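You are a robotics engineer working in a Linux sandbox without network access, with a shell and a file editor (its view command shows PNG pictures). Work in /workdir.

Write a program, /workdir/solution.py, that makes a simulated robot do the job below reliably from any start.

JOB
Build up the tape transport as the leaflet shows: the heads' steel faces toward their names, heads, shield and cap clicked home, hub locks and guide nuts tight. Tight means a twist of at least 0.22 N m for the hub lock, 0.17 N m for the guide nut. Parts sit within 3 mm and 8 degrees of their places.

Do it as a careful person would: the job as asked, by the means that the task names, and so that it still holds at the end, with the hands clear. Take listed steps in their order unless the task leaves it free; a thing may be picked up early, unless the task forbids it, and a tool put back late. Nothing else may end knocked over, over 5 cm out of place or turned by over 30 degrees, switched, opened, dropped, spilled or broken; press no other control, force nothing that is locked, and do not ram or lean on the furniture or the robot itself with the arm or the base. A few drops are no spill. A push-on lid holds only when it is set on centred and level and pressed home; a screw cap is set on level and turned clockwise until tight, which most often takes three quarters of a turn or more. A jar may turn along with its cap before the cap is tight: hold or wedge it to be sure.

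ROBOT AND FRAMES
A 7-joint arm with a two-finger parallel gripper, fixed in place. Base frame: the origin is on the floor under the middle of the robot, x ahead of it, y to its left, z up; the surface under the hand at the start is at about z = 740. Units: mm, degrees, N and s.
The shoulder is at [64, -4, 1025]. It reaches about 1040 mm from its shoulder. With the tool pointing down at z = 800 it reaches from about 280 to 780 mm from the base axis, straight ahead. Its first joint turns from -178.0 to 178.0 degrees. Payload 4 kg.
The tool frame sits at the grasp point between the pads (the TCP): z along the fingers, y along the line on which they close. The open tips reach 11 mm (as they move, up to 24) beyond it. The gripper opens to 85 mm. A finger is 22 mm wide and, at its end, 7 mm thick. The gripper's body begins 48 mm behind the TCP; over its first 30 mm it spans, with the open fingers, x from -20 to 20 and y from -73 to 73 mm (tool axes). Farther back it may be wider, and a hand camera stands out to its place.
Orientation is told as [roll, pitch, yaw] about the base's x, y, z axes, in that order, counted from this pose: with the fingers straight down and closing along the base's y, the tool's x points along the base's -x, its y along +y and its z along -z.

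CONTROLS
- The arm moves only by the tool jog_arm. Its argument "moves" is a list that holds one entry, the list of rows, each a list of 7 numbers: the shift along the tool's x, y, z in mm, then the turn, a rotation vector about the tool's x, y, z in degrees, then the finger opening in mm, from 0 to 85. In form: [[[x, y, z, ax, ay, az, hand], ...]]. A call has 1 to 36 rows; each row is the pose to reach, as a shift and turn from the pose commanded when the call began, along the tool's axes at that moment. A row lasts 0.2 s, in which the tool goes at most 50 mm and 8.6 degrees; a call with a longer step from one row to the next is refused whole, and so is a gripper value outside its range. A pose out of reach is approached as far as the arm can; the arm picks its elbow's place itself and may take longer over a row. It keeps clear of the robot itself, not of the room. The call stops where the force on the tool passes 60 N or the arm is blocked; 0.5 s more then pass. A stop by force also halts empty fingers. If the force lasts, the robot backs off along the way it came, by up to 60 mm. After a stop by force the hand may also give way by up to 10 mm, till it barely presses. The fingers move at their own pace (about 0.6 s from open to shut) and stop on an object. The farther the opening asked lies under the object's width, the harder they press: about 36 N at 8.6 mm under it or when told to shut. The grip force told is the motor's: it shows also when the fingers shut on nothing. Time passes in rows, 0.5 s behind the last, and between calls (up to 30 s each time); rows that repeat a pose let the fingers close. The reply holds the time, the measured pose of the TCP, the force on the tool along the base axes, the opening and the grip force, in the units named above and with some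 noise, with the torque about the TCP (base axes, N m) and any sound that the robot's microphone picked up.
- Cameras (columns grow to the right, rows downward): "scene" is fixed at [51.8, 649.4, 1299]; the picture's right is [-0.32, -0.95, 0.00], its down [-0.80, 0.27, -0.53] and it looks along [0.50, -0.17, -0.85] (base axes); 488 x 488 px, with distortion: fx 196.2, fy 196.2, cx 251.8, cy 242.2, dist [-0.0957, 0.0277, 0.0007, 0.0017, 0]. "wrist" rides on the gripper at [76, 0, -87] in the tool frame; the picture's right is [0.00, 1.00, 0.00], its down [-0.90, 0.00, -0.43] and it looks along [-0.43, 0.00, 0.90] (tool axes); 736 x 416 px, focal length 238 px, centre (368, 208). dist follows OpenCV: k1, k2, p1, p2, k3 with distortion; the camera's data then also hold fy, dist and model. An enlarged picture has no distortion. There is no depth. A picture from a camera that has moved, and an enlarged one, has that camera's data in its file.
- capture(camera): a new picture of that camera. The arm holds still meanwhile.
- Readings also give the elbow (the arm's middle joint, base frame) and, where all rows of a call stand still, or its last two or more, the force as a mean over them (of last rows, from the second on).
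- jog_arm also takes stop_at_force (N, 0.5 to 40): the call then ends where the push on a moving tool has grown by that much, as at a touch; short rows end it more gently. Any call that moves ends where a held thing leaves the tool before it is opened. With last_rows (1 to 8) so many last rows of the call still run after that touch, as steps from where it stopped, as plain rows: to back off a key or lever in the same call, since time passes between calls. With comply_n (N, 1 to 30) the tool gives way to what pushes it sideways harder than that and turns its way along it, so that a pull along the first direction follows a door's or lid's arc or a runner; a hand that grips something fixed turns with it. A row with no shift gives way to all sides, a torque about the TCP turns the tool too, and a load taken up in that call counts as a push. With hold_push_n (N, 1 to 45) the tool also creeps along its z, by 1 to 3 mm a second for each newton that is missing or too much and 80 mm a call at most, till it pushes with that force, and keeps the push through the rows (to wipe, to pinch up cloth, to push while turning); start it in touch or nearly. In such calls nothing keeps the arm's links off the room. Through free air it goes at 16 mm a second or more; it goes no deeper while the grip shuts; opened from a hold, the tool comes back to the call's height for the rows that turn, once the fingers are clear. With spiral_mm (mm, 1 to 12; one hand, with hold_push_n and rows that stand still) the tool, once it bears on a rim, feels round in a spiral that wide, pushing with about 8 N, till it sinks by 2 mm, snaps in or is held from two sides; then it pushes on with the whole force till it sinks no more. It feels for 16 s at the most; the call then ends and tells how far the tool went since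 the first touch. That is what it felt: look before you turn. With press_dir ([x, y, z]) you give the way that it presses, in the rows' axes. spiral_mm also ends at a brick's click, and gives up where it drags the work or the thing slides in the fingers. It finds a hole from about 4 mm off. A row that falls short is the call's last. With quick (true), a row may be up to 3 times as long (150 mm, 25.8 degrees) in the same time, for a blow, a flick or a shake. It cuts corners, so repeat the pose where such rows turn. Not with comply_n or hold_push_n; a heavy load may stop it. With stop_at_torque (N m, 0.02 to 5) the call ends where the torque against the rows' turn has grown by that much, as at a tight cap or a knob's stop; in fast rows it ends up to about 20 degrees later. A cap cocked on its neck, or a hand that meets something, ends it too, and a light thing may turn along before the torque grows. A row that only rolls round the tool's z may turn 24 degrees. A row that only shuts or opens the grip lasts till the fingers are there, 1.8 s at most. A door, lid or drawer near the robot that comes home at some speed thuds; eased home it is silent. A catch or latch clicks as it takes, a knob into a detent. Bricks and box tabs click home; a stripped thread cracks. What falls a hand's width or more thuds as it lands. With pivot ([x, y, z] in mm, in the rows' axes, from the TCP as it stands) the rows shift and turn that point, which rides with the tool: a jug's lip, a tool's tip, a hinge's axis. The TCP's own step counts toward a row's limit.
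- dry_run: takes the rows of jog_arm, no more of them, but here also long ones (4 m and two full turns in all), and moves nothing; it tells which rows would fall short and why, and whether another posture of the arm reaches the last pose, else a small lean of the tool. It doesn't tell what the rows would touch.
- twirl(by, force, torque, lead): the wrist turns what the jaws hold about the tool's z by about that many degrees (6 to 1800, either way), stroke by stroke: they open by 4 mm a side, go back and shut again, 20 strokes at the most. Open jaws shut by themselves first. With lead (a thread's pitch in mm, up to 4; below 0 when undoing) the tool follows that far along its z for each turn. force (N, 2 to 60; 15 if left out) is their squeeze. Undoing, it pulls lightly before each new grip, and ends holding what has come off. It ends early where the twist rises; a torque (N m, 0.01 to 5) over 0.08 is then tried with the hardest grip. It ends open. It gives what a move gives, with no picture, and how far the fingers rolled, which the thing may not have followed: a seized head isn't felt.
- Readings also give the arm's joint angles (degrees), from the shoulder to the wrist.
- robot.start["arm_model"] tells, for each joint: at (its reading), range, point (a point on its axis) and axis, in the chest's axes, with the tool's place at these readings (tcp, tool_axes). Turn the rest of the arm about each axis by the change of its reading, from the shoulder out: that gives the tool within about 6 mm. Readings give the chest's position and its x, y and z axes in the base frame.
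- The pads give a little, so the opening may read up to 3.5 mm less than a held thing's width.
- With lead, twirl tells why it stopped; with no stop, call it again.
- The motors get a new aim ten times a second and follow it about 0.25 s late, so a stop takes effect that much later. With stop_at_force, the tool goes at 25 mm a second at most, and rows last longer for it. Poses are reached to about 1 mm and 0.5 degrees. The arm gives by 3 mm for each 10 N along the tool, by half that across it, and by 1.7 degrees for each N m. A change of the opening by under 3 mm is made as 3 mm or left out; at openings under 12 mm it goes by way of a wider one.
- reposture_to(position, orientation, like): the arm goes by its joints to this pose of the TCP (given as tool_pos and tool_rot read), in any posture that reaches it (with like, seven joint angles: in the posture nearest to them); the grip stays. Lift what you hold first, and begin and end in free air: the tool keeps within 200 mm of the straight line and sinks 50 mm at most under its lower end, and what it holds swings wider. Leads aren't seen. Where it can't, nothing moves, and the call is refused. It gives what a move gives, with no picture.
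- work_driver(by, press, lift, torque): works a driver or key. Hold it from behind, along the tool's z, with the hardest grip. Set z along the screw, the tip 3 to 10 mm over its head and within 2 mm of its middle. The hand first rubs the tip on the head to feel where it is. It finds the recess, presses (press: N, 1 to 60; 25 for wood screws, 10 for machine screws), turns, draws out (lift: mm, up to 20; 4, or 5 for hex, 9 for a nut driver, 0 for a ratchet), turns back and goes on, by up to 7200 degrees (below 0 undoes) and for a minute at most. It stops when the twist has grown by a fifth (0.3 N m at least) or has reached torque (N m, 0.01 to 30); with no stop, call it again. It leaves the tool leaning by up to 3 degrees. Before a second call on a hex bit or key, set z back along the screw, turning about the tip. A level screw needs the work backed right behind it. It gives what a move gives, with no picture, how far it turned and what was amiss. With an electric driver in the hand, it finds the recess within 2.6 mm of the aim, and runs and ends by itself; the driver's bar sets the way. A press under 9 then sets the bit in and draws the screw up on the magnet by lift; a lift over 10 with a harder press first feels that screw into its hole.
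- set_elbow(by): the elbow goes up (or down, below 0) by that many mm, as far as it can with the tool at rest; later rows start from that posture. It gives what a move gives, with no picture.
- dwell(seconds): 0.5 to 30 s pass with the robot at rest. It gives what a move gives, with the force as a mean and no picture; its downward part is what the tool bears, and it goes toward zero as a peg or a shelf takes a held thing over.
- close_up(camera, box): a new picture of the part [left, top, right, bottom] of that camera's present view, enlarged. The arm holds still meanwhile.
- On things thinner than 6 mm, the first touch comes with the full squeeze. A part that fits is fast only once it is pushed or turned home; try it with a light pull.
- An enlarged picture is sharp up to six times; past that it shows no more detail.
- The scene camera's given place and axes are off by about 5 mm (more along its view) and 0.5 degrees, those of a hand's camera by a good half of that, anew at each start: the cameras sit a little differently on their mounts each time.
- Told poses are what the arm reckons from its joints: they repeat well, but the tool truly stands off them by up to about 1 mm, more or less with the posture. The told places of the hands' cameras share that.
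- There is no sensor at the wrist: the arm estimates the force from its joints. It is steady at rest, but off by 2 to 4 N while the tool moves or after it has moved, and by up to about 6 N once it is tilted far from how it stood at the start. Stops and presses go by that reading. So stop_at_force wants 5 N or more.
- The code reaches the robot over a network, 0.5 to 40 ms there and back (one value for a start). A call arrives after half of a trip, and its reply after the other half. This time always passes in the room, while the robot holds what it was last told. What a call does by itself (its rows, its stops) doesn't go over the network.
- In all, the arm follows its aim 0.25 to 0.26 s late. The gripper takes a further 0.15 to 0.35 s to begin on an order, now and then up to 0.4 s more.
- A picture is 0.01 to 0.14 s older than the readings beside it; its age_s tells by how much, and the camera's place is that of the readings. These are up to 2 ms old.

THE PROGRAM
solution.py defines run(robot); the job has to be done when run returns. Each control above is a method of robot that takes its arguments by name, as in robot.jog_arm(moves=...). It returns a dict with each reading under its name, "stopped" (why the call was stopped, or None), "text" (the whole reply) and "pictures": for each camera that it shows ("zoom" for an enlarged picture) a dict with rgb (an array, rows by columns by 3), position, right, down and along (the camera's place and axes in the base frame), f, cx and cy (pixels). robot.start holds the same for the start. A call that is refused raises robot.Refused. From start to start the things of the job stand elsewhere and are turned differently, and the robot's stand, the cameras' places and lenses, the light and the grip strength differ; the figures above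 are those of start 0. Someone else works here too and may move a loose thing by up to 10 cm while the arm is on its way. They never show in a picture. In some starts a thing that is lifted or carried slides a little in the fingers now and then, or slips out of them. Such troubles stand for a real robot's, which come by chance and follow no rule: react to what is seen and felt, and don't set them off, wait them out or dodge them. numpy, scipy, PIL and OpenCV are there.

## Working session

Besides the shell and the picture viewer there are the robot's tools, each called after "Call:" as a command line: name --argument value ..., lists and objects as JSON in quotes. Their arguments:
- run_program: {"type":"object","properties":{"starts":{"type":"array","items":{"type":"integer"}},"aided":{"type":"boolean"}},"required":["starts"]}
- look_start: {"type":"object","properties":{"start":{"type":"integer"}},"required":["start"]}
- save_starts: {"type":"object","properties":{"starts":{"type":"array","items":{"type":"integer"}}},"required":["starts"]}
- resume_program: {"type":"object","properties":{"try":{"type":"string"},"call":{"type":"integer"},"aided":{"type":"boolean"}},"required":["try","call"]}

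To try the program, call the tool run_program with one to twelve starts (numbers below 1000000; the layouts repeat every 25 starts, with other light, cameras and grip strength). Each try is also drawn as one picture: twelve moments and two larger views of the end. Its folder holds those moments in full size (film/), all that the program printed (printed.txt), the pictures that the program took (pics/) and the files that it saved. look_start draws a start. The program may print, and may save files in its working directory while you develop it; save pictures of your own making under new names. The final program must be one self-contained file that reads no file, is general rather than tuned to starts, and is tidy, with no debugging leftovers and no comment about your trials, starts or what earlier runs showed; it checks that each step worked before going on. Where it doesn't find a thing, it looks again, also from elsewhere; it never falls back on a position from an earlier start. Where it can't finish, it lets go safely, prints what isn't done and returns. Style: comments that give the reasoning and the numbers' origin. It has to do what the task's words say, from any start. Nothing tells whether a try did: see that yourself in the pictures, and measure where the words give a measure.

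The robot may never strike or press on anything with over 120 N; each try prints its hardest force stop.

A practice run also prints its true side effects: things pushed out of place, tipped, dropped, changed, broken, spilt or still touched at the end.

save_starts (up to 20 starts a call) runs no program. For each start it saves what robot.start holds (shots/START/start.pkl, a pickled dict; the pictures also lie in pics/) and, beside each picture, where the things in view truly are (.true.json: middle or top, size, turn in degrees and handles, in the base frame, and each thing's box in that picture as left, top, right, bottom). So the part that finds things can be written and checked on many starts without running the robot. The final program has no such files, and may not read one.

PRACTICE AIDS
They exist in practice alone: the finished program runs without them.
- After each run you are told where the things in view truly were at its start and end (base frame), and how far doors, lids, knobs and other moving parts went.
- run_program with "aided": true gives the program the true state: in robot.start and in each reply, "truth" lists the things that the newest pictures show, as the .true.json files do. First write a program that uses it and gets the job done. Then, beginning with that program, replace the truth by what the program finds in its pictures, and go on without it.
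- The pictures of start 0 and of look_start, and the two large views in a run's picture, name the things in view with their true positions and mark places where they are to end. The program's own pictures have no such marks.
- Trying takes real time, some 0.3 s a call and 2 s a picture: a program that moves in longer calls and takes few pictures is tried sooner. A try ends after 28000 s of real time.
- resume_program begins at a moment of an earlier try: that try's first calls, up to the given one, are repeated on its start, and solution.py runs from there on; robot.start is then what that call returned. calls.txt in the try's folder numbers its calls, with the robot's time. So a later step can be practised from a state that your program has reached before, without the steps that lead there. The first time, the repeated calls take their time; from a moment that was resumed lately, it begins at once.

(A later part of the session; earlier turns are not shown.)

```bash
cd /workdir; cat dev/p9_work.py
```

```text
class Finder(Planner):
    """Keeps track of the things: looks at them from close by, and searches for those that have moved."""

    def loose(self, kind=None):
        return [thing for thing in self.things if thing.kind.grips and thing is not self.held
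                and kind in (None, thing.kind) and not (thing.seat and thing.seat.base is DECK)]

    def look_around(self, point, half, without=None, distance=190, earlier=()):
        """Two enlarged pictures of a point, from directions well apart, also from those of earlier ones."""
        turns = [hanging(outward(point), lean, roll) for lean in (-15, 0, 15, 30, 45) for roll in range(-135, 136, 45)]
        tools = np.array([self.stance(R, point, distance + more) for more in (0, 80) for R in turns])
        eyes, rolls = (tools @ self.camera)[:, :3, 3], self.arm.kin.joints(tools)[:, 6]
        sights = unit(eyes - point)
        costs = self.arm.kin.strain(tools) + np.repeat((0, 1.5), len(turns)) + ((1 - sights[:, 2]) / 0.25) ** 2
        costs[~self.relief(margin=10).clears(tools, self.outline(85), 20)] = np.inf
        for shape, pose in self.covers(without):
            costs += 6 * shape.hides(apply(inv(pose), point), apply(inv(pose), eyes))
        views = []
        for _ in range(2):
            again = sum(10 * np.exp((sights @ unit(view.pose[:3, 3] - point) - 1) / 0.09) for view in (*earlier, *views))
            best = np.argmin(costs + again + np.abs(rolls - self.arm.reply["joint angles"][6]) / 150)
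            if np.isinf(costs[best]):
                raise Setback("a place could not be looked at")
            self.travel(tools[best], None if self.held else 85)
            views.append(self.picture(point, half))
        return views

    def review(self, views, without=None):
        """Corrects the poses of the loose things that two of these pictures show, and forgets those that are gone."""
        for thing in self.loose():
            covers, points = self.covers(thing), apply(thing.pose, thing.shape.points[::10])
            showing = [view for view in views if view.sees(points, covers).mean() > 0.8]
            if thing is not without and not thing.seat and len(showing) > 1:
                pose = settle(thing.shape, thing.pose, showing, covers, reach=4)
                score = judge(thing.kind, pose, showing, covers)
                DEBUG('review', thing.kind.name, round(score, 2), round(thing.score, 2), (pose - thing.pose)[:3, 3])
                if score > 0.8 * thing.kind.sure:
                    thing.pose = self.rested(thing.shape, pose)
                elif score < 0.4 * thing.kind.sure:
                    self.things.remove(thing)

    def rank(self, thing, views):
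        """The ways in which a part may lie at its place, as (score, pose), best first."""
        kind, shape, covers = thing.kind, thing.shape, self.covers(thing)
        free = [settle(shape, guess, views, covers) for guess in
                (thing.pose, *guesses(kind, views, self.ground(thing.middle), 16, covers, 4 if kind.round else 10))]
        ranked = [(0.85 * judge(kind, pose, views, covers), pose) for pose in free]
        for pose in [self.rested(shape, pose) for pose in free] + [self.rested(shape, pose, 15) for pose in free[:2]]:
            pose = fit_pose(shape, pose, views, (2, 1.2, 0.6), covers, (pose, np.eye(4), RESTING))
            ranked.append((judge(kind, pose, views, covers), pose))
        return sorted(ranked, key=lambda found: -found[0])

    def inspect(self, thing):
        """Finds a loose part's pose from close by, from more and more sides until no other pose comes near it."""
        kind, views = thing.kind, []
        for _ in range(3):
            views += self.look_around(thing.middle, thing.shape.size + 60, thing, earlier=views)
            self.review(views[-2:], thing)
            (score, pose), *others = self.rank(thing, views)
            rival = max((other for other, T in others if min(apart(T, U)[1] for U in pose @ kind.alike) > 25), default=0)
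            DEBUG('inspect', thing, score, pose, views, self, rival)
            if score < 0.5 * kind.sure or score > max(1.25 * rival, 0.85 * kind.sure):
                break
        twins = [other for other in self.things if other.kind is kind and other is not thing]
        if score < 0.7 * kind.sure or any(np.linalg.norm(other.middle - apply(pose, thing.shape.middle)) < 5 for other in twins):
            self.things.remove(thing)
            self.mistaken.append(thing)
            raise Setback(f"the {kind.name} is not where it was", thing.middle)
        thing.pose, thing.score = pose, score

    def search(self, place=None):
        """Looks for the things whose places are not known: round a place, or over the whole table."""
        views = self.overview(self.mat.pose)[0] if place is None else self.look_around(self.ground(place), 190, distance=300)
        self.review(views)
        self.take_stock(views)
        DEBUG('search', self, views)

    def choose(self, seat):
        """The loose part of the right kind that lies nearest to its seat; those that gave trouble come last."""
        ring = [(-250, 0), (250, 0), (0, -150), (0, 170), (-380, -120), (380, -120), (-420, 140), (420, 140), (-560, 0), (560, 0)]
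        for place in (None, *apply(self.mat.pose, [(x, y, 0) for x, y in ring])):
            if not self.loose(seat.kind) and (place is None or np.hypot(*place[:2]) < 1000):
                self.search(place)
        if not self.loose(seat.kind):
            self.mistaken.clear()
            raise Setback(f"no {seat.kind.name} was found", weight=5)
        return min(self.loose(seat.kind), key=lambda thing: np.linalg.norm(thing.middle - self.seat_pose(seat)[:3, 3])
                   + 1000 * sum(np.linalg.norm(thing.middle - T[:3, 3]) < 45 for T in self.snags))

    def locate(self, base, views, guess=None):
        """Measures where the deck or the rack stands, and tells whether that worked; what sits on it goes along."""
        covers, guess = self.covers(base), base.pose if guess is None else guess
        slides = (0,) if base is self.deck else range(-18, 19, 6)       # the rack's long edges fit anywhere along it
        poses = [fit_pose(base.shape, T, views, (3, 2, 1.2, 0.8, 0.5), covers, (T, T, STANDING))
                 for T in (guess @ shift(x) for x in slides)]
        score, pose = max(((edge_support(base.shape, T, views, covers, least=0.03), T) for T in poses), key=lambda found: found[0])
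        DEBUG('locate', base, score, pose, views, covers, self)
        if score > 0.4:
            for thing in self.things:
                if thing.seat and thing.seat.base is base.kind:
                    thing.pose = pose @ inv(base.pose) @ thing.pose
            base.pose = pose
        return score > 0.4

    def find_again(self, base):
        """Looks for the deck or the rack from high above."""
        views = self.look_around(base.middle, base.shape.size + 80, base, distance=340)
        if not self.locate(base, views):
            _, guess = identify(base.kind, views, np.r_[base.middle[:2], MAT_TOP], 120, count=3)
            if not self.locate(base, views, guess):
                raise Setback(f"the {base.kind.name} was not found")

    def height_on(self, thing, seat):
        """How far above its seat the camera finds a part."""
        home, covers, found = self.seat_pose(seat), self.covers(thing), []
        views = self.look_around(thing.middle, 1.5 * thing.shape.size + 30, thing)
        for height in np.arange(0, seat.depth + 3, 3):
            guess = home @ shift(z=height)
            pose = fit_pose(thing.shape, guess, views, (2, 1.2, 0.7), covers, (guess, guess, SEATED))
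            found.append((edge_support(thing.shape, pose, views, covers, slack=0.7), pose))
        score, pose = max(found, key=lambda item: item[0])
        DEBUG('verify', thing, score, home, pose, views, self, [round(s, 2) for s, _ in found])
        x, y, height = apply(inv(home), pose[:3, 3])
        if not thing.fast and (score < 0.45 or math.hypot(x, y) > 3.5):       # about 0.75 if it is there, 0.2 if not
            thing.seat = None          # it most likely lies close by, and is looked for there first
            self.dropped.add(thing.kind)
            raise Setback(f"the {thing.kind.name} is not on its seat")
        thing.pose = home @ shift(z=height * (height > 1.5))
        return height


class Fitter(Finder):
    """Takes the parts and fits them, and checks each step by camera and by feel."""

    thickness = 0.0        # the opening read with the part in the hand

    def slipped(self):
        return self.arm.width < self.thickness - 4

    def close_in(self, T, axis):
        """Friction leaves the tool about 0.4 mm beside its aim; where it is more, a nudge takes that out."""
        arm = self.arm
        if not arm.follow(line(arm.aim, T, 12) + [T]):
            raise Setback("the hand was stopped on its way down", T[:3, 3])
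        for _ in range(3):
            miss = T[:3, 3] - arm.pose[:3, 3]
            if np.linalg.norm(np.cross(miss, axis)) < 0.5:
                break
            aim = frame(p=0.7 * miss) @ arm.aim
            arm.follow([along(axis, 2, aim), aim, aim])
        DEBUG('close', T, self)

    def descend(self, tool):
        """Brings the open fingers down round a part, feeling for anything in their way."""
        arm = self.arm
        for force in (8, 12):          # the second try rules out a stop by the force reading's own drift
            if arm.pose[2, 3] < tool[2, 3] + 23 or arm.move(shift(z=22) @ tool, 10, stop_at_force=force):
                arm.move(frame(p=(tool - arm.pose)[:3, 3]) @ arm.aim, 2.5, stop_at_force=force)
            DEBUG('down', tool, self)
            if apart(arm.pose, tool)[0] < 2.5:
                return
        self.snags.append(tool)
        raise Setback("the fingers met something", tool[:3, 3])

    def pick(self, thing, start, grasp, thickness, opening):
        arm, covers, name = self.arm, self.covers(thing), thing.kind.name
        self.travel(shift(z=40) @ start @ grasp, opening)
        view = self.picture(thing.middle, 1.8 * thing.shape.size + 8)
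        pose = fit_pose(thing.shape, start, [view], (2.5, 1.5, 0.9, 0.5), covers, (start, np.eye(4), RESTING))
        score = judge(thing.kind, pose, [view], covers)
        DEBUG('last', thing, score, start, pose, view, self)
        if score < 0.45 * thing.score or apart(pose, start)[0] > 3.5:
            self.snags.append(start @ grasp)
            raise Setback(f"the {name} has moved")
        tool = frame(p=(pose - start)[:3, 3]) @ start @ grasp
        self.descend(tool)
        arm.grip(max(thickness - 9, 0))
        DEBUG('grip', thickness, self)
        if not -3.5 < arm.width - thickness < 2:
            arm.grip(opening)
            self.snags.append(tool)
            raise Setback(f"the {name} did not lie right between the fingers")
        x, _, z = apply(inv(arm.pose), tool[:3, 3])
        self.held, self.hold, self.thickness, thing.seat = thing, shift(x=x, z=z) @ inv(grasp), arm.width, None
        arm.clicked = False
        arm.move(shift(z=25) @ arm.aim, 6)

    def check_hold(self, view):
        """Measures how the part lies between the pads, which fix all but its slide and turn along them."""
        thing, tool, covers = self.held, self.arm.pose, self.covers()
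        known, _ = tool @ self.hold, view.covers.pop()
        middle = frame(p=apply(self.hold, thing.shape.middle))

        def fitted(guess, spreads):
            pose = fit_pose(thing.shape, guess, [view], (2.5, 1.5, 0.9, 0.5), covers, (guess, tool, spreads))
            return edge_support(thing.shape, pose, [view], covers), pose

        score, pose = fitted(known, GRIPPED)
        fits = [(score + 0.08, pose)]
        if score < 0.55 or apart(pose, known)[0] > 2.5:
            fits += [fitted(tool @ middle @ frame(turn(Y, pitch), (x, 0, 0)) @ inv(middle) @ self.hold, SLID)
                     for x in range(-9, 10, 3) for pitch in (-24, -12, 0, 12, 24)]
        if thing.kind in HEADS:
            fits.append(fitted(known @ frame(turn(UP, 180), (0, -2, 0)), GRIPPED))       # face and back mistaken
        score, pose = max(fits, key=lambda found: found[0])
        DEBUG('hold', thing, score, known, pose, view, self)
        self.hold = inv(tool) @ pose
        view.covers.append((thing.shape, pose))

    def line_up(self, base, local, depth):
        """Brings the held part over its place on a base, measures both, and gives the tool's pose for that place."""
        arm = self.arm
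        height = max(depth + 12, 62 - local[2, 3]) if base is self.deck else depth + 12       # the posts are 52 mm high
        for found in (base is self.mat, True):
            hover = along(base.pose[:3, 2], height, base.pose @ local @ inv(self.hold))
            if not self.slipped():
                self.travel(hover, least_rise=max(0, hover[2, 3] - arm.aim[2, 3]))
            if self.slipped():
                raise Setback(f"the {self.held.kind.name} slipped out")
            view = self.picture(apply(arm.pose @ self.hold, self.held.shape.middle), 1.8 * self.held.shape.size + 10)
            self.check_hold(view)
            if base is self.mat or self.locate(base, [view, self.picture(apply(base.pose, local[:3, 3]), 190)]) or found:
                return base.pose @ local @ inv(self.hold)
            self.find_again(base)

    def put(self, pose, seat):
        """Lowers the held part to a pose on a seat or on the mat, and lets go."""
        arm, thing, base = self.arm, self.held, self.base_of(seat) if seat else self.mat
        local = inv(base.pose) @ pose
        depth = seat.mouth - local[2, 3] if seat else 0

        def left():
            return axis @ (arm.pose - tool)[:3, 3]

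        def on_rim():
            return seat and not arm.clicked and not self.slipped() and left() > depth - seat.entry

        for blind in (False, True, True):
            tool, axis = self.line_up(base, local, depth), base.pose[:3, 2]
            near = along(axis, depth + 4, tool)
            if apart(arm.pose, near)[1] > 30 or not self.relief(margin=0).clears(near[None], hand_points(round(arm.width)), 0)[0]:
                raise Setback(f"the {thing.kind.name} has turned in the fingers")
            self.close_in(near, axis)
            for force in (7, 11):
                if left() > 1.5 and not self.slipped():
                    arm.move(along(axis, -left() - 1.5, arm.aim), 1.3, stop_at_force=force)
                    DEBUG('put', left(), tool, self)
            if not seat and left() > 4:
                raise Setback("something lies on the chosen spot", pose[:3, 3])
            if blind and on_rim():
                arm.feel(-axis, 16 if seat.click else 8)
                DEBUG('put', left(), tool, self)
            if seat and seat.click and not self.slipped() and (blind or not on_rim()):
                arm.push(-axis, 36)        # push fits take up to 30 N
                DEBUG('put', left(), tool, self)
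            if not on_rim():
                return self.let_go(seat)
        raise Setback(f"the {thing.kind.name} would not go onto its seat")

    def let_go(self, seat):
        arm, thing = self.arm, self.held
        thing.pose = self.seat_pose(seat) if seat else self.rested(thing.shape, arm.pose @ self.hold)
        thing.seat, thing.fast, self.held = seat, arm.clicked and seat is not None and seat.click, None
        arm.grip(self.thickness + 8)
        arm.move(shift(z=30 + (seat.depth if seat else 0)) @ arm.aim, 10)

    def set_down(self):
        """Lays the held part on an open spot of the mat, the way it hangs in the hand."""
        thing = self.held
        goal = self.mat_goal(thing, spins(UP, range(0, 360, 30)) @ (self.arm.pose @ self.hold)[:3, :3])
        for gap in (0, 4, 10, 20):        # the fingertips may stand out below it
            put = self.landing(self.relief(thing), Goal(shift(z=gap) @ goal.poses, goal.costs), inv(self.hold), self.thickness, 99)
            if put is not None:
                return self.put(*put[1:])
        raise Setback(f"no spot was found for the {thing.kind.name}")

    def bring(self, seat):
        """Gets a part onto its seat, by way of the mat or the rack where it has to be taken anew."""
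        for _ in range(4):
            thing = self.choose(seat)
            if thing.seat:
                self.height_on(thing, thing.seat)
            else:
                self.inspect(thing)
            taking, putting = self.plan(thing, seat)
            self.pick(thing, *taking)
            self.put(*putting)
            if thing.seat is seat:
                return thing
        raise Setback(f"the {seat.kind.name} could not be turned the right way")

    def straddle(self, thing, seat, tips, opening):
        """Brings the fingertips to a height over a seat, with the tool along its post."""
        local = seat.pose @ shift(z=tips + reach_of(opening)) @ frame(spins(UP, range(0, 360, 15)) @ FLIP)
        tools = self.deck.pose @ local
        best = self.cheapest(self.relief(thing, margin=1), tools, self.effort(tools, 25), [opening])
        if best is None:
            raise Setback(f"there is no room for the hand at the {thing.kind.name}")
        self.travel(shift(z=35) @ tools[best], opening)
        self.locate(self.deck, [self.picture(thing.middle, 190)])
        self.descend(self.deck.pose @ local[best])

    def screw(self, thing, seat, height):
        """Turns a part down its thread until the twist rises; each call gives it two and a half turns."""
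        self.straddle(thing, seat, height + 3.5, thing.kind.grips[0][3] + 12)
        for _ in range(3):
            stopped = self.arm.note(self.robot.twirl(by=1800, force=20, torque=seat.torque, lead=seat.pitch))["stopped"]
            DEBUG('screw', seat, self)
            if stopped:
                break
        thing.fast = "torque" in (stopped or "")
        self.arm.move(shift(z=35) @ self.arm.aim, 10)

    def push_home(self, thing, seat, height):
        """Pushes on a part's top with the fingertips, to both sides of its post; tells whether it is home then."""
        arm, home, top = self.arm, self.seat_pose(seat), thing.shape.points[:, 2].max()
        self.straddle(thing, seat, height + top + 5, 12)
        arm.clicked = False
        arm.push(-home[:3, 2], 36 if seat.click else 12)
        left = apply(inv(home) @ arm.pose, reach_of(12) * UP)[2] - top
        DEBUG('pushed', left, self.arm.clicked)
        thing.fast = arm.clicked if seat.click else left < 1.5
        arm.move(shift(z=30 + seat.depth) @ arm.aim, 10)
        return thing.fast

    def fit(self, seat):
        """One step of the leaflet: done when the camera, the click or the twist says so."""
        thing = next((thing for thing in self.things if thing.seat is seat), None) or self.bring(seat)
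        for _ in range(3):
            height = self.height_on(thing, seat)
            if seat.torque:
                if thing.fast and height < 2.5:
                    return
                self.screw(thing, seat, height)
            elif thing.fast or (height < 1.5 and not seat.click) or self.push_home(thing, seat, height):
                return
        if not seat.torque:
            thing.seat = None          # it is taken off and put on anew
        raise Setback(f"the {thing.kind.name} did not go home")

    def recover(self, place):
        """Gets the hand free after a setback, and looks at the place where it happened."""
        arm = self.arm
        if self.held and self.slipped():
            thing, place = self.held, apply(arm.pose @ self.hold, self.held.shape.middle)
            seat = next(seat for seat in STEPS if not any(other.seat is seat for other in self.things))
            if seat.kind is thing.kind and np.hypot(*apply(inv(self.seat_pose(seat)), place)[:2]) < 8:
                return self.let_go(seat)         # it may have dropped onto its post
            self.things.remove(thing)
            self.dropped.add(thing.kind)
            self.held = None
        arm.move(arm.raised(arm.aim, 30), 10)
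        if place is not None and self.deck:
            self.search(place)
        if self.held:
            self.set_down()

    def persist(self, step, *args):
        """Begins a step again after each setback, up to 20 times; tells whether it got done."""
        place, setbacks = None, 0
        while setbacks < 20:
            try:
                if setbacks:
                    self.recover(place)
                step(*args)
                self.dropped.clear()
                DEBUG('done', self)
                return True
            except (Setback, self.robot.Refused) as trouble:
                print("Setback:", trouble)
                DEBUG('setback', trouble, self)
                place = getattr(trouble, "place", None)
                setbacks += getattr(trouble, "weight", 1)
        return False

    def withdraw(self):
        """Puts down whatever is still in the hand, and lifts the hand clear."""
        if self.held:
            self.persist(self.recover, None)
        self.arm.move(self.arm.raised(self.arm.aim, max(1020 - self.arm.aim[2, 3], 1)))


def run(robot):
    fitter, steps = Fitter(robot), list(STEPS)
    if fitter.persist(fitter.survey):
        while steps and fitter.persist(fitter.fit, steps[0]):
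            steps.pop(0)
    fitter.withdraw()
    print("Not fitted: " + ", ".join(seat.kind.name for seat in steps) if steps else "All parts are fitted.")
```

```bash
cd /workdir; cat dev/p4_parts.py dev/p6_world.py; cat dev/dbg.py dev/e9.py dev/e10.py dev/q.sh dev/mk.sh dev/ed.py
```

```text
# All sizes were measured with the wrist camera. Outlines lie a little inside the chamfered edges.
TABLE_TOP, MAT_TOP, DECK_TOP = 740.0, 748.0, 788.3
TABLE_FRONT = -200         # the table's near edge, from the middle of the mat

# The deck's frame lies on its top, x along the long side, the heads' names toward -y.
SPINDLES = [(-100, 66), (100, 66)]
GUIDES = [(-148, -50), (148, -50)]
SOCKETS = [(-52, -30), (-10, -30), (32, -30)]
SHIELD_POSTS = [(-80, -30), (60, -30)]
PIN = (82, -94)
SLOTS = [(-60, 0), (0, 0), (60, 0)]


class Kind:
    """A sort of thing: its shape and colour, the attitudes that the search tries, and how it is held.

    grips: (frame, half width, half height, thickness) of each pair of faces that the pads may
    close on, along the frame's y; on a round part the pads touch along a line, which has no width.
    alike: the turns that leave it looking the same.
    """

    def __init__(self, name, shape, attitudes=(), tint=None, grips=(), alike=(np.eye(4),)):
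        self.name, self.shape, self.attitudes, self.tint = name, shape, np.array(attitudes), tint
        self.grips, self.alike = grips, np.array(alike)
        self.round = not len(shape.boxes)
        self.sure = 0.38 if shape.size > 35 else 0.58 if self.round else 0.48      # scores that look-alikes stay under


def leanings(tilts):
    """Rotations that lean the upright by these angles, in directions about 14 degrees apart."""
    return [turn(heading(way), tilt) for tilt in tilts
            for way in np.linspace(0, 360, max(1, round(26 * math.sin(math.radians(tilt)))), endpoint=False)]


def spun(rests, step, around=360):
    return [turn(UP, yaw) @ rest for rest in rests for yaw in np.arange(0, around, step)]


def turned(name, tint, steps, tilts, band, thickness, bores, pitch=1.5, blind=None):
    """A round part from its steps (radius, top), starting at z = 0; the pads hold it on a band (from, to).

    A `blind` bore ends at that height, where a groove runs round the part.
    """
    feet = [0] + [top for _, top in steps]
    rings = [(0, 0, r, 0) for r in bores] + [(0, 0, steps[0][0], blind) if blind else (0, 0, r, feet[-1]) for r in bores]
    shape = Shape([(0, 0, r, foot, top) for (r, top), foot in zip(steps, feet)], tints=[tint] * len(steps),
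                  rings=rings, pitch=pitch, least=12 if blind else 3)
    alike = frame(spins(UP, np.arange(0, 360, 15)))
    if len(steps) == 1 and not blind:
        alike = [*alike, *(frame(turn(X, 180), feet[-1] * UP) @ alike)]
    grips = [(shift(z=np.mean(band)), 0, np.ptp(band) / 2, thickness)]
    if len(steps) == 1:
        grips.append((frame(turn(X, 90), (0, 0, feet[-1] / 2)), 6, 6, feet[-1]))
    return Kind(name, shape, leanings(tilts), tint, grips, alike)


def head(name, tint):
    """A head's frame lies under its body, in the middle of the peg; the steel face looks along -y.

    That face mirrors the mat and shows no clear edges, so it is mostly the peg that tells the attitude.
    """
    shape = Shape(boxes=[(-9.7, 9.7, -6.9, 10.7, 0.3, 21.6), (-5.6, 5.6, -3.15, 3.15, -6.8, 0.3)],
                  curves=[[heading(a) * (9.8, -5.8, 0) + (0, -7, z) for a in range(12, 180, 12)] for z in (0.3, 21.6)],
                  plain=[(-8.4, 8.4, -10.2, -6.9, 0.5, 21.4), (-4.5, 4.5, -12.6, -10.2, 0.5, 21.4)],
                  tints=[tint, "brass"], pitch=1.8, least=10)
    rests = [turn(axis, 90) for axis in (X, -X, Y, -Y)] + [turn(X, 180), np.eye(3)]
    tipped = [turn(heading(way), tilt) @ rest for rest in rests for tilt, step in ((18, 90), (36, 90))
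              for way in range(0, 360, step)] + [turn(heading(way), 26) @ rest for rest in rests for way in range(45, 360, 90)]
    grips = [(frame(turn(UP, yaw), (0, -1, 11)), 4, 11, 24) for yaw in (0, 180)]
    grips += [(frame(turn(UP, yaw), (0, 1, 11)), 8, 11, 20) for yaw in (90, 270)]
    grips += [(frame(turn(X, roll), (0, 0, 7.4)), 6, 4, 29) for roll in (90, 270)]
    return Kind(name, shape, spun(rests, 10) + spun(tipped, 20), tint, grips)


DECK = Kind("deck", Shape(
    rounds=[(*p, *size) for p in SPINDLES for size in ((10.3, 0, 3), (3.9, 3, 51.2))]
    + [(*p, *size) for p in GUIDES for size in ((7.9, 0, 4), (2.9, 4, 47.3))]
    + [(*p, *size) for p in SHIELD_POSTS for size in ((5, 0, 35.4), (3, 35.4, 43.3))]
    + [(82, -68, 7.6, 0, 4), (82, -68, 3.9, 4, 27.5), (*PIN, 2.9, 5, 30.3)],
    boxes=[(-179.2, 179.2, -124.2, 124.2, -4, 0), (-68, 48, -44, -16, 0, 8), (29.7, 90.3, -101.3, -86.7, 0, 5)],
    plain=[(-179.2, 179.2, -124.2, 124.2, -40, -4)], rings=[(*p, 49.3, 0) for p in SPINDLES],
    panels=[(x - 6.55, x + 6.55, y - 4.15, y + 4.15, 8) for x, y in SOCKETS]
    + [(x - 19.15, x + 19.15, -68.4, -56.1, 0) for x, _ in SOCKETS],
    tints=[None] * 15 + ["bright", "black"], pitch=3), spun([np.eye(3)], 3), "bright")
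RACK = Kind("rack", Shape(boxes=[(-85, 85, -18, 18, 0, 10)], tints=["wood"],
                          panels=[(x - 6.6, x + 6.6, -4.15, 4.15, 10) for x, _ in SLOTS]), spun([np.eye(3)], 3, 180), "wood")
MAT = Kind("mat", Shape(boxes=[(-439.5, 439.5, -159.5, 159.5, -8, 0)], pitch=8))
LEAFLET = Kind("leaflet", Shape(boxes=[(-220, 220, -5, 300, -30, 7)], pitch=12))
LEAFLET_SLOPE = 62

ANY_TILT = (0, 13, 26, 39, 55, 72, 90)
REEL = turned("reel table", "steel", [(44.5, 6), (15.4, 20)], (0, 6, 12, 24), (6.5, 20), 32, [4.8], pitch=2)
ADAPTOR = turned("hub adaptor", "black", [(37.8, 8), (24.8, 30)], (0, 8, 16, 28, 40), (10, 30), 50, [4.7], pitch=2)
LOCK = turned("hub lock", "orange", [(16, 16)], ANY_TILT, (2, 16), 32, [4.4])
FLANGE = turned("guide flange", "steel", [(15.6, 8)], ANY_TILT, (0, 8), 32, [3.9])
SLEEVE = turned("guide sleeve", "pale", [(10.4, 15.6)], ANY_TILT, (0.5, 15.6), 21, [3.5])
NUT = turned("guide nut", "brass", [(12.1, 13)], ANY_TILT, (1.5, 13), 24.5, [3.8])
ROLLER = turned("pinch roller", "black", [(18, 15.4)], ANY_TILT, (1, 15.4), 36, [3.5, 7.6])
CAP = turned("cap", "red", [(10.8, 12.6)], ANY_TILT + (108, 125, 141, 160, 180), (0.5, 12.6), 22, [3.6], blind=10)
SHIELD = Kind("shield", Shape(boxes=[(-80, 80, -16.9, 16.9, 0.2, 11.8)], tints=["blue"],
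                              rings=[(x, 0, 3.6, z) for x in (-70, 70) for z in (0.2, 11.8)]),
              spun([turn(X, roll) for roll in (0, -15, 15, -30, 30, 90)], 3, 180), "blue",
              [(shift(z=6), 9, 6, 34)], frame(spins(UP, [0, 180])))
HEADS = ERASE, RECORD, PLAY = head("erase head", "black"), head("record head", "red"), head("play head", "green")
STOCK = {RACK: 1, SHIELD: 1, REEL: 2, ADAPTOR: 2, ROLLER: 1, LOCK: 2, NUT: 2, SLEEVE: 2, FLANGE: 4, CAP: 1, RECORD: 1,
         PLAY: 1, ERASE: 1}


def reach_of(width):
    """How far the fingertips stand beyond the TCP; they swing on links of 57 mm."""
    return 24 - 57.15 * (0.996 - math.sqrt(1 - ((width / 2 - 5.2) / 57.15) ** 2))


def hand_boxes(width):
    """The two fingers from tip to knuckle, the palm, then with 5 mm to spare: body, camera, housings and wrist."""
    w, tip = width / 2, reach_of(width)
    finger = [(11, w, w + 7.5, tip - 14, tip), (11, w, w + 10, tip - 26, tip - 14), (11, w, w + 15, tip - 38, tip - 26),
              (19.5, min(w, 12), w + 32, -78, tip - 38)]
    return [(-x, x, *sorted((s * y0, s * y1)), z0, z1) for x, y0, y1, z0, z1 in finger for s in (-1, 1)] + [
        (-20, 20, -40, 40, -78, -54), (-45, 45, -48, 48, -142, -74), (45, 109, -27, 27, -130, -74),
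        (-80, 95, -53, 53, -200, -135), (-53, 53, -53, 53, -355, -200)]


@functools.lru_cache(None)
def hand_shape(width):
    return Shape(boxes=hand_boxes(width)[:10], pitch=40)


@functools.lru_cache(None)
def hand_points(width):
    """Points on the hand, tips first, close enough together that no post fits between them."""
    clouds = []
    for number, box in enumerate(hand_boxes(width)):
        step = 3.7 if number < 4 else 6.5 if number < 11 else 11
        axes = [np.linspace(low, high, math.ceil((high - low) / step) + 1) for low, high in np.reshape(box, (3, 2))]
        points = np.stack(np.meshgrid(*axes), -1).reshape(-1, 3)
        clouds.append(points[((points == box[0::2]) | (points == box[1::2])).any(1)])
    return np.vstack(clouds)


@functools.lru_cache(None)
def grasp_families(kind):
    """All ways to hold a part, as (thickness, tool poses in the part's frame, their costs), best first.

    Within a family the tool leans alike about the closing line, and differs in depth and side shift.
    The more of the held faces lies well within the pads, the lower the cost.
    """
    families = []
    for (faces, half_width, half_height, thickness), lean in itertools.product(kind.grips, np.arange(-180, 180, 7.5)):
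        contact = apply(faces, [(x * half_width, 0, z * half_height) for x in (-1, 0, 1) for z in np.linspace(-0.95, 0.95, 20)])
        tip, fingers, found = reach_of(thickness), hand_points(round(thickness + 5))[:450], []
        for side, depth in itertools.product((0, -3.5, 3.5, -7, 7), np.arange(half_height - 1.6, -5, -1.25)):
            grasp = faces @ frame(turn(Y, lean) @ FLIP) @ shift(x=side, z=depth - tip)
            x, _, z = apply(inv(grasp), contact).T
            share = np.mean(ramp(np.abs(x), 10.5, 8) * ramp(tip - z, 0, 2.5))
            if share > 0.28 and kind.shape.distance(apply(grasp, fingers)).min() > 1.2:
                found.append((-2 * math.log(share) + 0.04 * abs(side), grasp))
        if found:
            costs, grasps = zip(*sorted(found, key=lambda item: item[0]))
            families.append((thickness, np.array(grasps), costs))
    return families


class Seat:
    """Where a part goes on the deck or the rack, and how it is made fast there.

    z is the height of its underside when it is home, mouth that at which it first meets its post
    or socket. A screwed part has a torque to reach and a thread's pitch.
    """

    def __init__(self, kind, xy, z, mouth, click=False, torque=0.0, pitch=0.0, base=DECK, yaw=0):
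        self.kind, self.pose, self.mouth, self.base = kind, frame(turn(UP, yaw), (*xy, z)), mouth, base
        self.depth = mouth - z
        self.entry = 0.9 if click and kind in HEADS else 4        # sunk by that much, it has found its hole
        self.click, self.torque, self.pitch = click, torque, pitch


# The leaflet's steps in their order. The torques asked lie well over those needed (0.22 and 0.17 N m).
STEPS = [
    *(Seat(REEL, xy, 3, 52) for xy in SPINDLES),
    *(Seat(ADAPTOR, xy, 9, 52) for xy in SPINDLES),
    *(Seat(LOCK, xy, 39, 52, torque=0.34, pitch=1.25) for xy in SPINDLES),
    *(Seat(kind, xy, 8, 15, click=True) for kind, xy in zip(HEADS, SOCKETS)),
    Seat(SHIELD, np.mean(SHIELD_POSTS, 0), 35, 44, click=True),
    *(Seat(FLANGE, xy, 4, 48) for xy in GUIDES),
    *(Seat(SLEEVE, xy, 12, 48) for xy in GUIDES),
    *(Seat(FLANGE, xy, 28, 48) for xy in GUIDES),
    *(Seat(NUT, xy, 36, 48, torque=0.27, pitch=1.0) for xy in GUIDES),
    Seat(ROLLER, PIN, 5, 31),
    Seat(CAP, PIN, 21, 31, click=True),
]


class Thing:
    """A thing whose pose is known. `seat` is set while it sits on one, `fast` once it is clicked in or tight."""

    def __init__(self, kind, pose, score=1.0):
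        self.kind, self.shape, self.pose, self.score = kind, kind.shape, pose, score
        self.seat = self.cached = None
        self.fast = False

    @property
    def middle(self):
        return apply(self.pose, self.shape.middle)

    def overlaps(self, other):
        """Whether more than an eighth of either one's skin lies within the other."""
        return np.linalg.norm(self.middle - other.middle) < 2 * (self.shape.size + other.shape.size) and any(
            (b.shape.distance(apply(inv(b.pose) @ a.pose, a.shape.skin[:, :3])) < -1.0).mean() > 0.12
            for a, b in ((self, other), (other, self)))

    def heights(self):
        """The corner (x, y) and the heights of its top on a 1 mm grid."""
        if self.cached is None or np.abs(self.cached[0] - self.pose)[:3].max() > 1e-3:
            points = apply(self.pose, self.shape.points)
            low, high = np.floor(points.min(0) - 4).astype(int), np.ceil(points.max(0) + 4).astype(int)
            above = np.stack(np.mgrid[low[0]:high[0], low[1]:high[1], high[2]:high[2] + 1], -1)[:, :, 0]
            depth = self.shape.entry(apply(inv(self.pose), above), -self.pose[2, :3])
            self.cached = self.pose, low[:2], (high[2] - depth).astype(np.float32)
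        return self.cached[1:]


class Relief:
    """The height of all that stands on the table, widened by a margin; the hand has to stay above it."""

    CORNER = np.array([-700, -1300])

    def __init__(self, things, margin=2):
        self.top = np.full((2100, 2600), TABLE_TOP, np.float32)
        for thing in things:
            corner, heights = thing.heights()
            x, y = corner - self.CORNER
            patch = self.top[x:x + heights.shape[0], y:y + heights.shape[1]]
            np.maximum(patch, heights, out=patch)
        self.top = cv2.dilate(self.top, cv2.getStructuringElement(cv2.MORPH_ELLIPSE, (2 * margin + 1,) * 2))

    def height(self, points):
        x, y = np.moveaxis(np.rint(points[..., :2] - self.CORNER).astype(int), -1, 0)
        return self.top[x.clip(0, self.top.shape[0] - 1), y.clip(0, self.top.shape[1] - 1)]

    def clears(self, poses, points, gap):
        """For each pose, whether all points that ride with it lie at least `gap` above the relief."""
        left = np.arange(len(poses))
        for chunk in np.split(points, [150, 600]):
            placed = chunk @ poses[left, :3, :3].transpose(0, 2, 1) + poses[left, None, :3, 3]
            left = left[(placed[..., 2] - self.height(placed) >= gap).all(1)]
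        return np.isin(np.arange(len(poses)), left)




import pickle, time as _time, os
np.set_printoptions(precision=2,suppress=True,linewidth=200)
LOG=open('log.txt','a'); NCALL=[0]; NIM=[0]
def log(*a): print(*a,file=LOG,flush=True)
def vec(T): return np.r_[T[:3,3],Rotation.from_matrix(T[:3,:3]).as_rotvec(degrees=True)]
def pack(v): return dict(rgb=cv2.imencode('.png',v.rgb)[1],f=v.f,fy=v.fy,cx=v.centre[0],cy=v.centre[1],position=v.told[:3,3],right=v.told[:3,0],down=v.told[:3,1],along=v.told[:3,2],hand=v.covers[0][1],w=v.covers[0][0].boxes[1,2]*2)
def draw(view,items,covers=()):
    im=view.rgb[:,:,::-1].copy()
    for shape,pose in items:
        f=match_edges(shape,pose,view,0.9,covers)
        if f is None: continue
        px=view.project(f[0]); q=f[3]*np.exp(-(f[2]/np.maximum(0.6*f[4],1))**2)
        for p,c in zip(px,q): cv2.circle(im,(int(p[0]*8),int(p[1]*8)),10,(0,255,0) if c>0.35 else (255,0,255),-1,cv2.LINE_AA,3)
    return im
def shot(tag,views,items,covers=(),**data):
    NIM[0]+=1; name=f'd{NIM[0]:03d}_{tag}'
    cv2.imwrite(name+'.jpg',np.hstack([cv2.resize(draw(v,items,covers),(736,416)) for v in views]))
    pickle.dump(dict(views=[pack(v) for v in views],**data),open(name+'.pkl','wb'))
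    return name
def state(b):
    return dict(mount=b.mount,white=b.white,things=[(t.kind.name,t.pose,t.score,STEPS.index(t.seat) if t.seat in STEPS else None) for t in b.things],held=b.things.index(b.held) if b.held in b.things else None,hold=b.hold,thickness=getattr(b,'thickness',None),aim=b.arm.aim,opening=b.arm.opening)
def brief(b):
    r=b.arm.reply; return f"t={r['time']:.0f} call={NCALL[0]} F={np.array(r['force'])} w={r['grip_width']} {(r['stopped'] or '')[:75]}"
def extra(r):
    return ' | '.join(l for l in r['text'].split('\n') if not any(l.startswith(k) for k in ('time','tool_','force','torque','grip','joint','elbow','chest','mean','stopped')))[:400]
def DEBUG(tag,*a):
    if tag=='survey':
        b,views,close,wide=a; log('deck',vec(b.deck.pose),'mount',vec(b.mount),f'{edge_support(DECK.shape,b.deck.pose,close):.2f}',brief(b))
        shot('survey',views,[(DECK.shape,b.deck.pose)],state=state(b))
    elif tag=='plan':
        th,best,found=a
        if found: (s,g,t,o),(p,seat)=found; log('  plan',f'c={best:.1f} lean {lean_of(s@g):.0f}/{lean_of(p@g):.0f} t={t} open={o}','to',seat.base.name if seat else 'mat','hold',vec(inv(g)))
    elif tag=='inspect':
        th,score,pose,views,b,rival=a; log(th.kind.name,'inspect',len(views),f'{score:.2f} rival {rival:.2f} (was {th.score:.2f})',vec(pose)[:3],'moved',(apply(pose,th.shape.middle)-th.middle),'up',pose[2,:3],shot('inspect',views,[(th.shape,pose)],state=state(b),kind=th.kind.name,pose=pose),brief(b))
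    elif tag=='last':
        th,score,start,pose,view,b=a; log('  last',f'{score:.2f}/{edge_support(th.shape,pose,[view],b.covers(th)):.2f}',(pose-start)[:3,3],shot('last',[view],[(th.shape,pose)],state=state(b),kind=th.kind.name,pose=pose,known=start))
    elif tag=='down':
        tool,b=a; log('  down',vec(inv(tool)@b.arm.pose),brief(b))
    elif tag=='grip':
        t,b=a; log('  grip',t,brief(b),b.arm.reply['gripper_force'])
    elif tag=='close':
        T,b=a; log('  close',(b.arm.pose-T)[:3,3],vec(inv(T)@b.arm.pose)[3:])
    elif tag=='hold':
        th,score,known,pose,view,b=a; t=b.arm.pose; log('  hold',f'{score:.2f}',(pose-known)[:3,3]@t[:3,:3],Rotation.from_matrix(pose[:3,:3]@known[:3,:3].T).as_rotvec(degrees=True)@t[:3,:3],shot('hold',[view],[(th.shape,pose)],state=state(b),kind=th.kind.name,pose=pose,known=known),brief(b))
    elif tag=='locate':
        base,score,pose,views,covers,b=a; log('  locate',f'{score:.2f}',vec(inv(base.pose)@pose),shot('locate',views,[(base.shape,pose)],covers,state=state(b),pose=pose))
    elif tag=='put':
        left,tool,b=a; log('  put left',f'{left:.1f}',(b.arm.pose-tool)[:3,3],brief(b),extra(b.arm.reply))
    elif tag=='screw':
        seat,b=a; log('  '+tag,vec(inv(b.seat_pose(seat))@b.arm.pose)[:3],brief(b),extra(b.arm.reply))
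    elif tag=='push':
        arm,=a; log('  push',(arm.aim-arm.pose)[:3,3],arm.reply['force'],arm.clicked,arm.width)
    elif tag=='joints':
        arm,=a; q=arm.kin.joints(arm.pose[None])[0]
        if np.abs(q-arm.reply['joint angles']).max()>45 or arm.reply['joint angles'][5]<15 or apart(arm.pose,arm.aim)[0]>4: log('  JOINTS',q,arm.reply['joint angles'],apart(arm.pose,arm.aim))
    elif tag=='setback':
        e,b=a; log('SETBACK',e,brief(b),b.arm.pose[:3,3],extra(b.arm.reply))
    elif tag=='search':
        b,views=a; log('  search; lacking',{k.name:b.lacking(k) for k in STOCK if b.lacking(k)},shot('search',views,[(t.shape,t.pose) for t in b.loose()],state=state(b)))
    elif tag=='verify':
        th,score,home,pose,views,b,all=a; log('  verify',f'{score:.2f}',vec(inv(home)@pose),np.array(all),shot('verify',views,[(th.shape,pose)],b.covers(th),state=state(b),kind=th.kind.name,pose=pose,known=home))
    elif tag=='done':
        b,=a; log('  DONE',brief(b),b.arm.reply['gripper_force'],_time.strftime('%H:%M:%S'),{k.name:b.lacking(k) for k in STOCK if b.lacking(k)}); pickle.dump(state(b),open(f'state{NCALL[0]}.pkl','wb'))
    elif tag!='cand': log('  '+tag,*a)
class Counted:
    def __init__(self,robot): self.r=robot; self.start=robot.start; self.Refused=robot.Refused
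    def __getattr__(self,name):
        def call(**k):
            NCALL[0]+=1; return getattr(self.r,name)(**k)
        return call
def restore(robot,folder,call):
    call=int(call)
    st=int(folder.split('start')[1]); S=pickle.load(open(f'/workdir/runs/{folder}/state{call}.pkl','rb'))
    R=Counted(robot); now=robot.start; R.start=pickle.load(open(f'/workdir/runs/{folder}/start.pkl','rb')); NCALL[0]=call
    pickle.dump(R.start,open('start.pkl','wb'))
    b=Fitter(R); b.mount,b.white=S['mount'],S['white']; K={k.name:k for k in (*STOCK,DECK,MAT,LEAFLET)}
    for name,pose,score,seat in S['things']:
        t=Thing(K[name],pose,score); t.seat=None if seat is None else STEPS[seat]; b.things.append(t)
    b.mat,b.deck,b.leaflet=b.things[:3]; b.arm.note(now,S['aim']); b.arm.opening=S['opening']
    return b
def fresh(robot):
    pickle.dump(robot.start,open('start.pkl','wb')); return Fitter(Counted(robot))
real_run=run
def run(robot):
    pickle.dump(robot.start,open('start.pkl','wb')); real_run(Counted(robot))
real_run=run; real_fit=Fitter.fit
def quick_fit(self,seat):
    if not seat.torque: return real_fit(self,seat)
    thing=next((t for t in self.things if t.seat is seat),None) or self.bring(seat); self.height_on(thing,seat)
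Fitter.fit=quick_fit
def run(robot):
    pickle.dump(robot.start,open('start.pkl','wb')); real_run(Counted(robot))
python3 /workdir/dev/s.py $1 | grep -v "search; lacking\|^deck" | grep -v "^[0-9]* [a-z]* i0.[5-9][0-9]\(/0.[0-9]*\)\?\( MV[0-9]*\)\?\( up[-0-9.]*\)\?\(\( L[0-9/]*\)\?\( >[a-z]*\)\?\( l.[4-9][0-9]/.[5-9][0-9]\)\? h[.1][.6-9][0-9]*\(([-0-9.,]*)\)\?\( loc0.[5-9][0-9]([01].[0-9],-\?0.[0-9])\)\?\( p[-0-9.*]*\)*\( v.[6-9][0-9]\(([-0-9.,]*)\)\?\)\?\(\( s[0-9]*\)*T v.[6-9][0-9]\)\?\)*\( ok\)\?$" | cut -c1-${2:-200}
cd /workdir; cat dev/p[0-9]_*.py dev/dbg.py dev/$1.py > solution.py; python3 -m py_compile solution.py
def sub(f,a,b):
    import glob
    f=glob.glob(f'/workdir/dev/{f}_*.py')[0] if len(f)==2 else f
    s=open(f).read(); assert s.count(a)==1,(f,s.count(a),a); open(f,'w').write(s.replace(a,b))
```

```bash
cd /workdir; ls runs | tail -30; d=$(ls -d runs/044*start18); grep -n "SETBACK\|untangle\|stage\|plan\|JOINTS" $d/log.txt | tail -50 | cut -c1-330 | head -30; d=$(ls -d runs/044*start14); grep -n "JOINTS" $d/log.txt | head -3;  grep -c "JOINTS" $d/log.txt
```

```text
032_start0
033_start0
034_start1
034_start2
035_start0
036_start1
037_start1
038_start1
039_start3
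040_start4
041_start4
042_start5
042_start6
042_start7
043_start10
043_start11
043_start12
043_start13
043_start8
043_start9
044_start0
044_start1
044_start14
044_start15
044_start16
044_start17
044_start18
044_start19
044_start2
044_start3
148:  untangle [110.4, 45.9, -13.5, 136.3, 81.7, 74.3, 138.7] [120.63  44.68   0.   136.79  80.65  64.69 140.22]
149:SETBACK it found no way there; nothing moved t=911 call=344 F=[-2.1 -0.6  0. ] w=39.6  [176.1 346.  899.6] 
151:  plan c=7.4 lean 67/23 t=24 open=39 to deck hold [  0.71  -1.    29.59 176.54  -0.   -35.12]
152:  untangle [110.9, 45.9, -13.4, 136.3, 81.7, 74.1, 140.6] [121.07  44.64   0.   136.74  80.65  64.6  142.14]
153:SETBACK it found no way there; nothing moved t=937 call=353 F=[-0.3  1.2 -1.8] w=38.9  [172.6 347.5 880.3] out of reach, approached as far as the arm can: row 1 (row 1: the arm would meet the robot's body; short by 19.0 mm and 0.0 degrees)
155:  plan c=7.4 lean 67/23 t=24 open=39 to deck hold [  0.71  -1.    29.59 176.54  -0.   -35.12]
156:  untangle [111.7, 45.7, -12.0, 136.5, 81.2, 72.9, 137.5] [120.89  44.67   0.   136.89  80.22  64.47 138.86]
157:SETBACK it found no way there; nothing moved t=962 call=362 F=[ 0.6 -1.9 -1.5] w=39.2  [175.2 343.8 882.7] out of reach, approached as far as the arm can: row 1 (row 1: the arm would meet the robot's body; short by 17.0 mm and 0.0 degrees)
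159:  plan c=7.4 lean 67/23 t=24 open=39 to deck hold [  0.71  -1.    29.59 176.54  -0.   -35.12]
160:  untangle [110.1, 46.3, -14.6, 136.5, 81.9, 75.0, 139.9] [121.19  44.83   0.   136.97  80.85  64.61 141.52]
161:SETBACK it found no way there; nothing moved t=992 call=373 F=[-1.6  0.7 -1.4] w=39.2  [173.8 346.9 900. ] 
162:  JOINTS [ 76.78  39.38   0.    92.7   -1.91  63.14 129.34] [48.2, 50.7, -50.5, 91.4, 33.2, 71.3, 97.7] (np.float64(0.58122929057759), 0.33431668571155504)
164:  plan c=7.4 lean 67/23 t=24 open=39 to deck hold [  0.71  -1.    29.59 176.54  -0.   -35.12]
165:  untangle [110.2, 46.3, -14.6, 136.2, 82.0, 75.2, 141.8] [121.29  44.84   0.   136.63  80.78  64.68 143.53]
166:SETBACK it found no way there; nothing moved t=1023 call=386 F=[-1.  -0.9 -1.2] w=38.9  [171.  348.8 881. ] out of reach, approached as far as the arm can: row 1 (row 1: the arm would meet the robot's body; short by 20.0 mm and 0.0 degrees)
168:  plan c=7.4 lean 67/23 t=24 open=39 to deck hold [  0.71  -1.    29.59 176.54  -0.   -35.12]
169:  untangle [109.8, 46.4, -15.2, 136.5, 82.3, 75.6, 141.1] [121.33  44.9    0.   136.88  81.07  64.71 142.76]
170:SETBACK it found no way there; nothing moved t=1052 call=397 F=[ 0.  -1.3 -2. ] w=39.6  [172.  348.4 900.2] 
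171:  JOINTS [ 76.67  39.32   0.    92.68  -2.18  62.98 129.27] [48.5, 50.4, -49.8, 91.4, 32.6, 70.9, 98.0] (np.float64(0.8716640016921813), 0.2751672147621009)
173:  plan c=7.4 lean 67/23 t=24 open=39 to deck hold [  0.71  -1.    29.59 176.54  -0.   -35.12]
174:  untangle [110.0, 45.8, -13.8, 136.5, 81.8, 74.1, 138.1] [120.52  44.48   0.   136.96  80.77  64.31 139.59]
175:SETBACK it found no way there; nothing moved t=1083 call=408 F=[-0.4 -1.3 -0.1] w=39.2  [175.6 345.2 900.7] 
176:  JOINTS [ 76.8   39.38   0.    92.75  -1.87  62.95 129.39] [49.3, 49.8, -48.3, 91.5, 31.7, 70.4, 99.1] (np.float64(0.3525068322439267), 0.28095344195746164)
178:  plan c=7.4 lean 67/23 t=24 open=39 to deck hold [  0.71  -1.    29.59 176.54  -0.   -35.12]
179:  untangle [111.8, 45.8, -12.3, 136.5, 81.7, 73.3, 139.9] [121.13  44.78   0.   136.88  80.74  64.6  141.31]
180:SETBACK it found no way there; nothing moved t=1112 call=419 F=[ 0.9 -1.1 -0.9] w=39.2  [173.1 346.5 883.2] out of reach, approached as far as the arm can: row 1 (row 1: the arm would meet the robot's body; short by 17.0 mm and 0.0 degrees)
182:  plan c=7.4 lean 67/23 t=24 open=39 to deck hold [  0.71  -1.    29.59 176.54  -0.   -35.12]
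183:  untangle [111.6, 46.3, -12.6, 136.5, 82.0, 73.7, 139.5] [121.18  45.12   0.   136.89  80.99  64.71 140.94]
184:SETBACK it found no way there; nothing moved t=1137 call=428 F=[-1.  -1.4 -0.4] w=38.9  [173.1 346.9 900.9] 
187:  plan c=7.4 lean 67/23 t=24 open=39 to deck hold [  0.71  -1.    29.59 176.54  -0.   -35.12]
1:  JOINTS [ -3.97  16.29  -0.    83.09   5.38  74.45 -42.38] [145.0, -18.8, 140.5, 84.2, 18.3, 75.9, -51.2] (np.float64(0.5879421747442033), 0.2807079636766292)
2:  JOINTS [-10.4   26.32  -0.    73.64  13.13  63.09 -38.62] [145.9, -29.3, 144.3, 74.6, 32.9, 67.0, -49.9] (np.float64(0.5050307814302584), 0.1999999999925229)
3:  JOINTS [-53.03  15.2   -0.    89.79  -3.43  54.55   9.42] [93.1, -18.2, 138.3, 90.9, 12.9, 55.1, -1.7] (np.float64(1.2896597823818885), 0.316227729887956)
161
```

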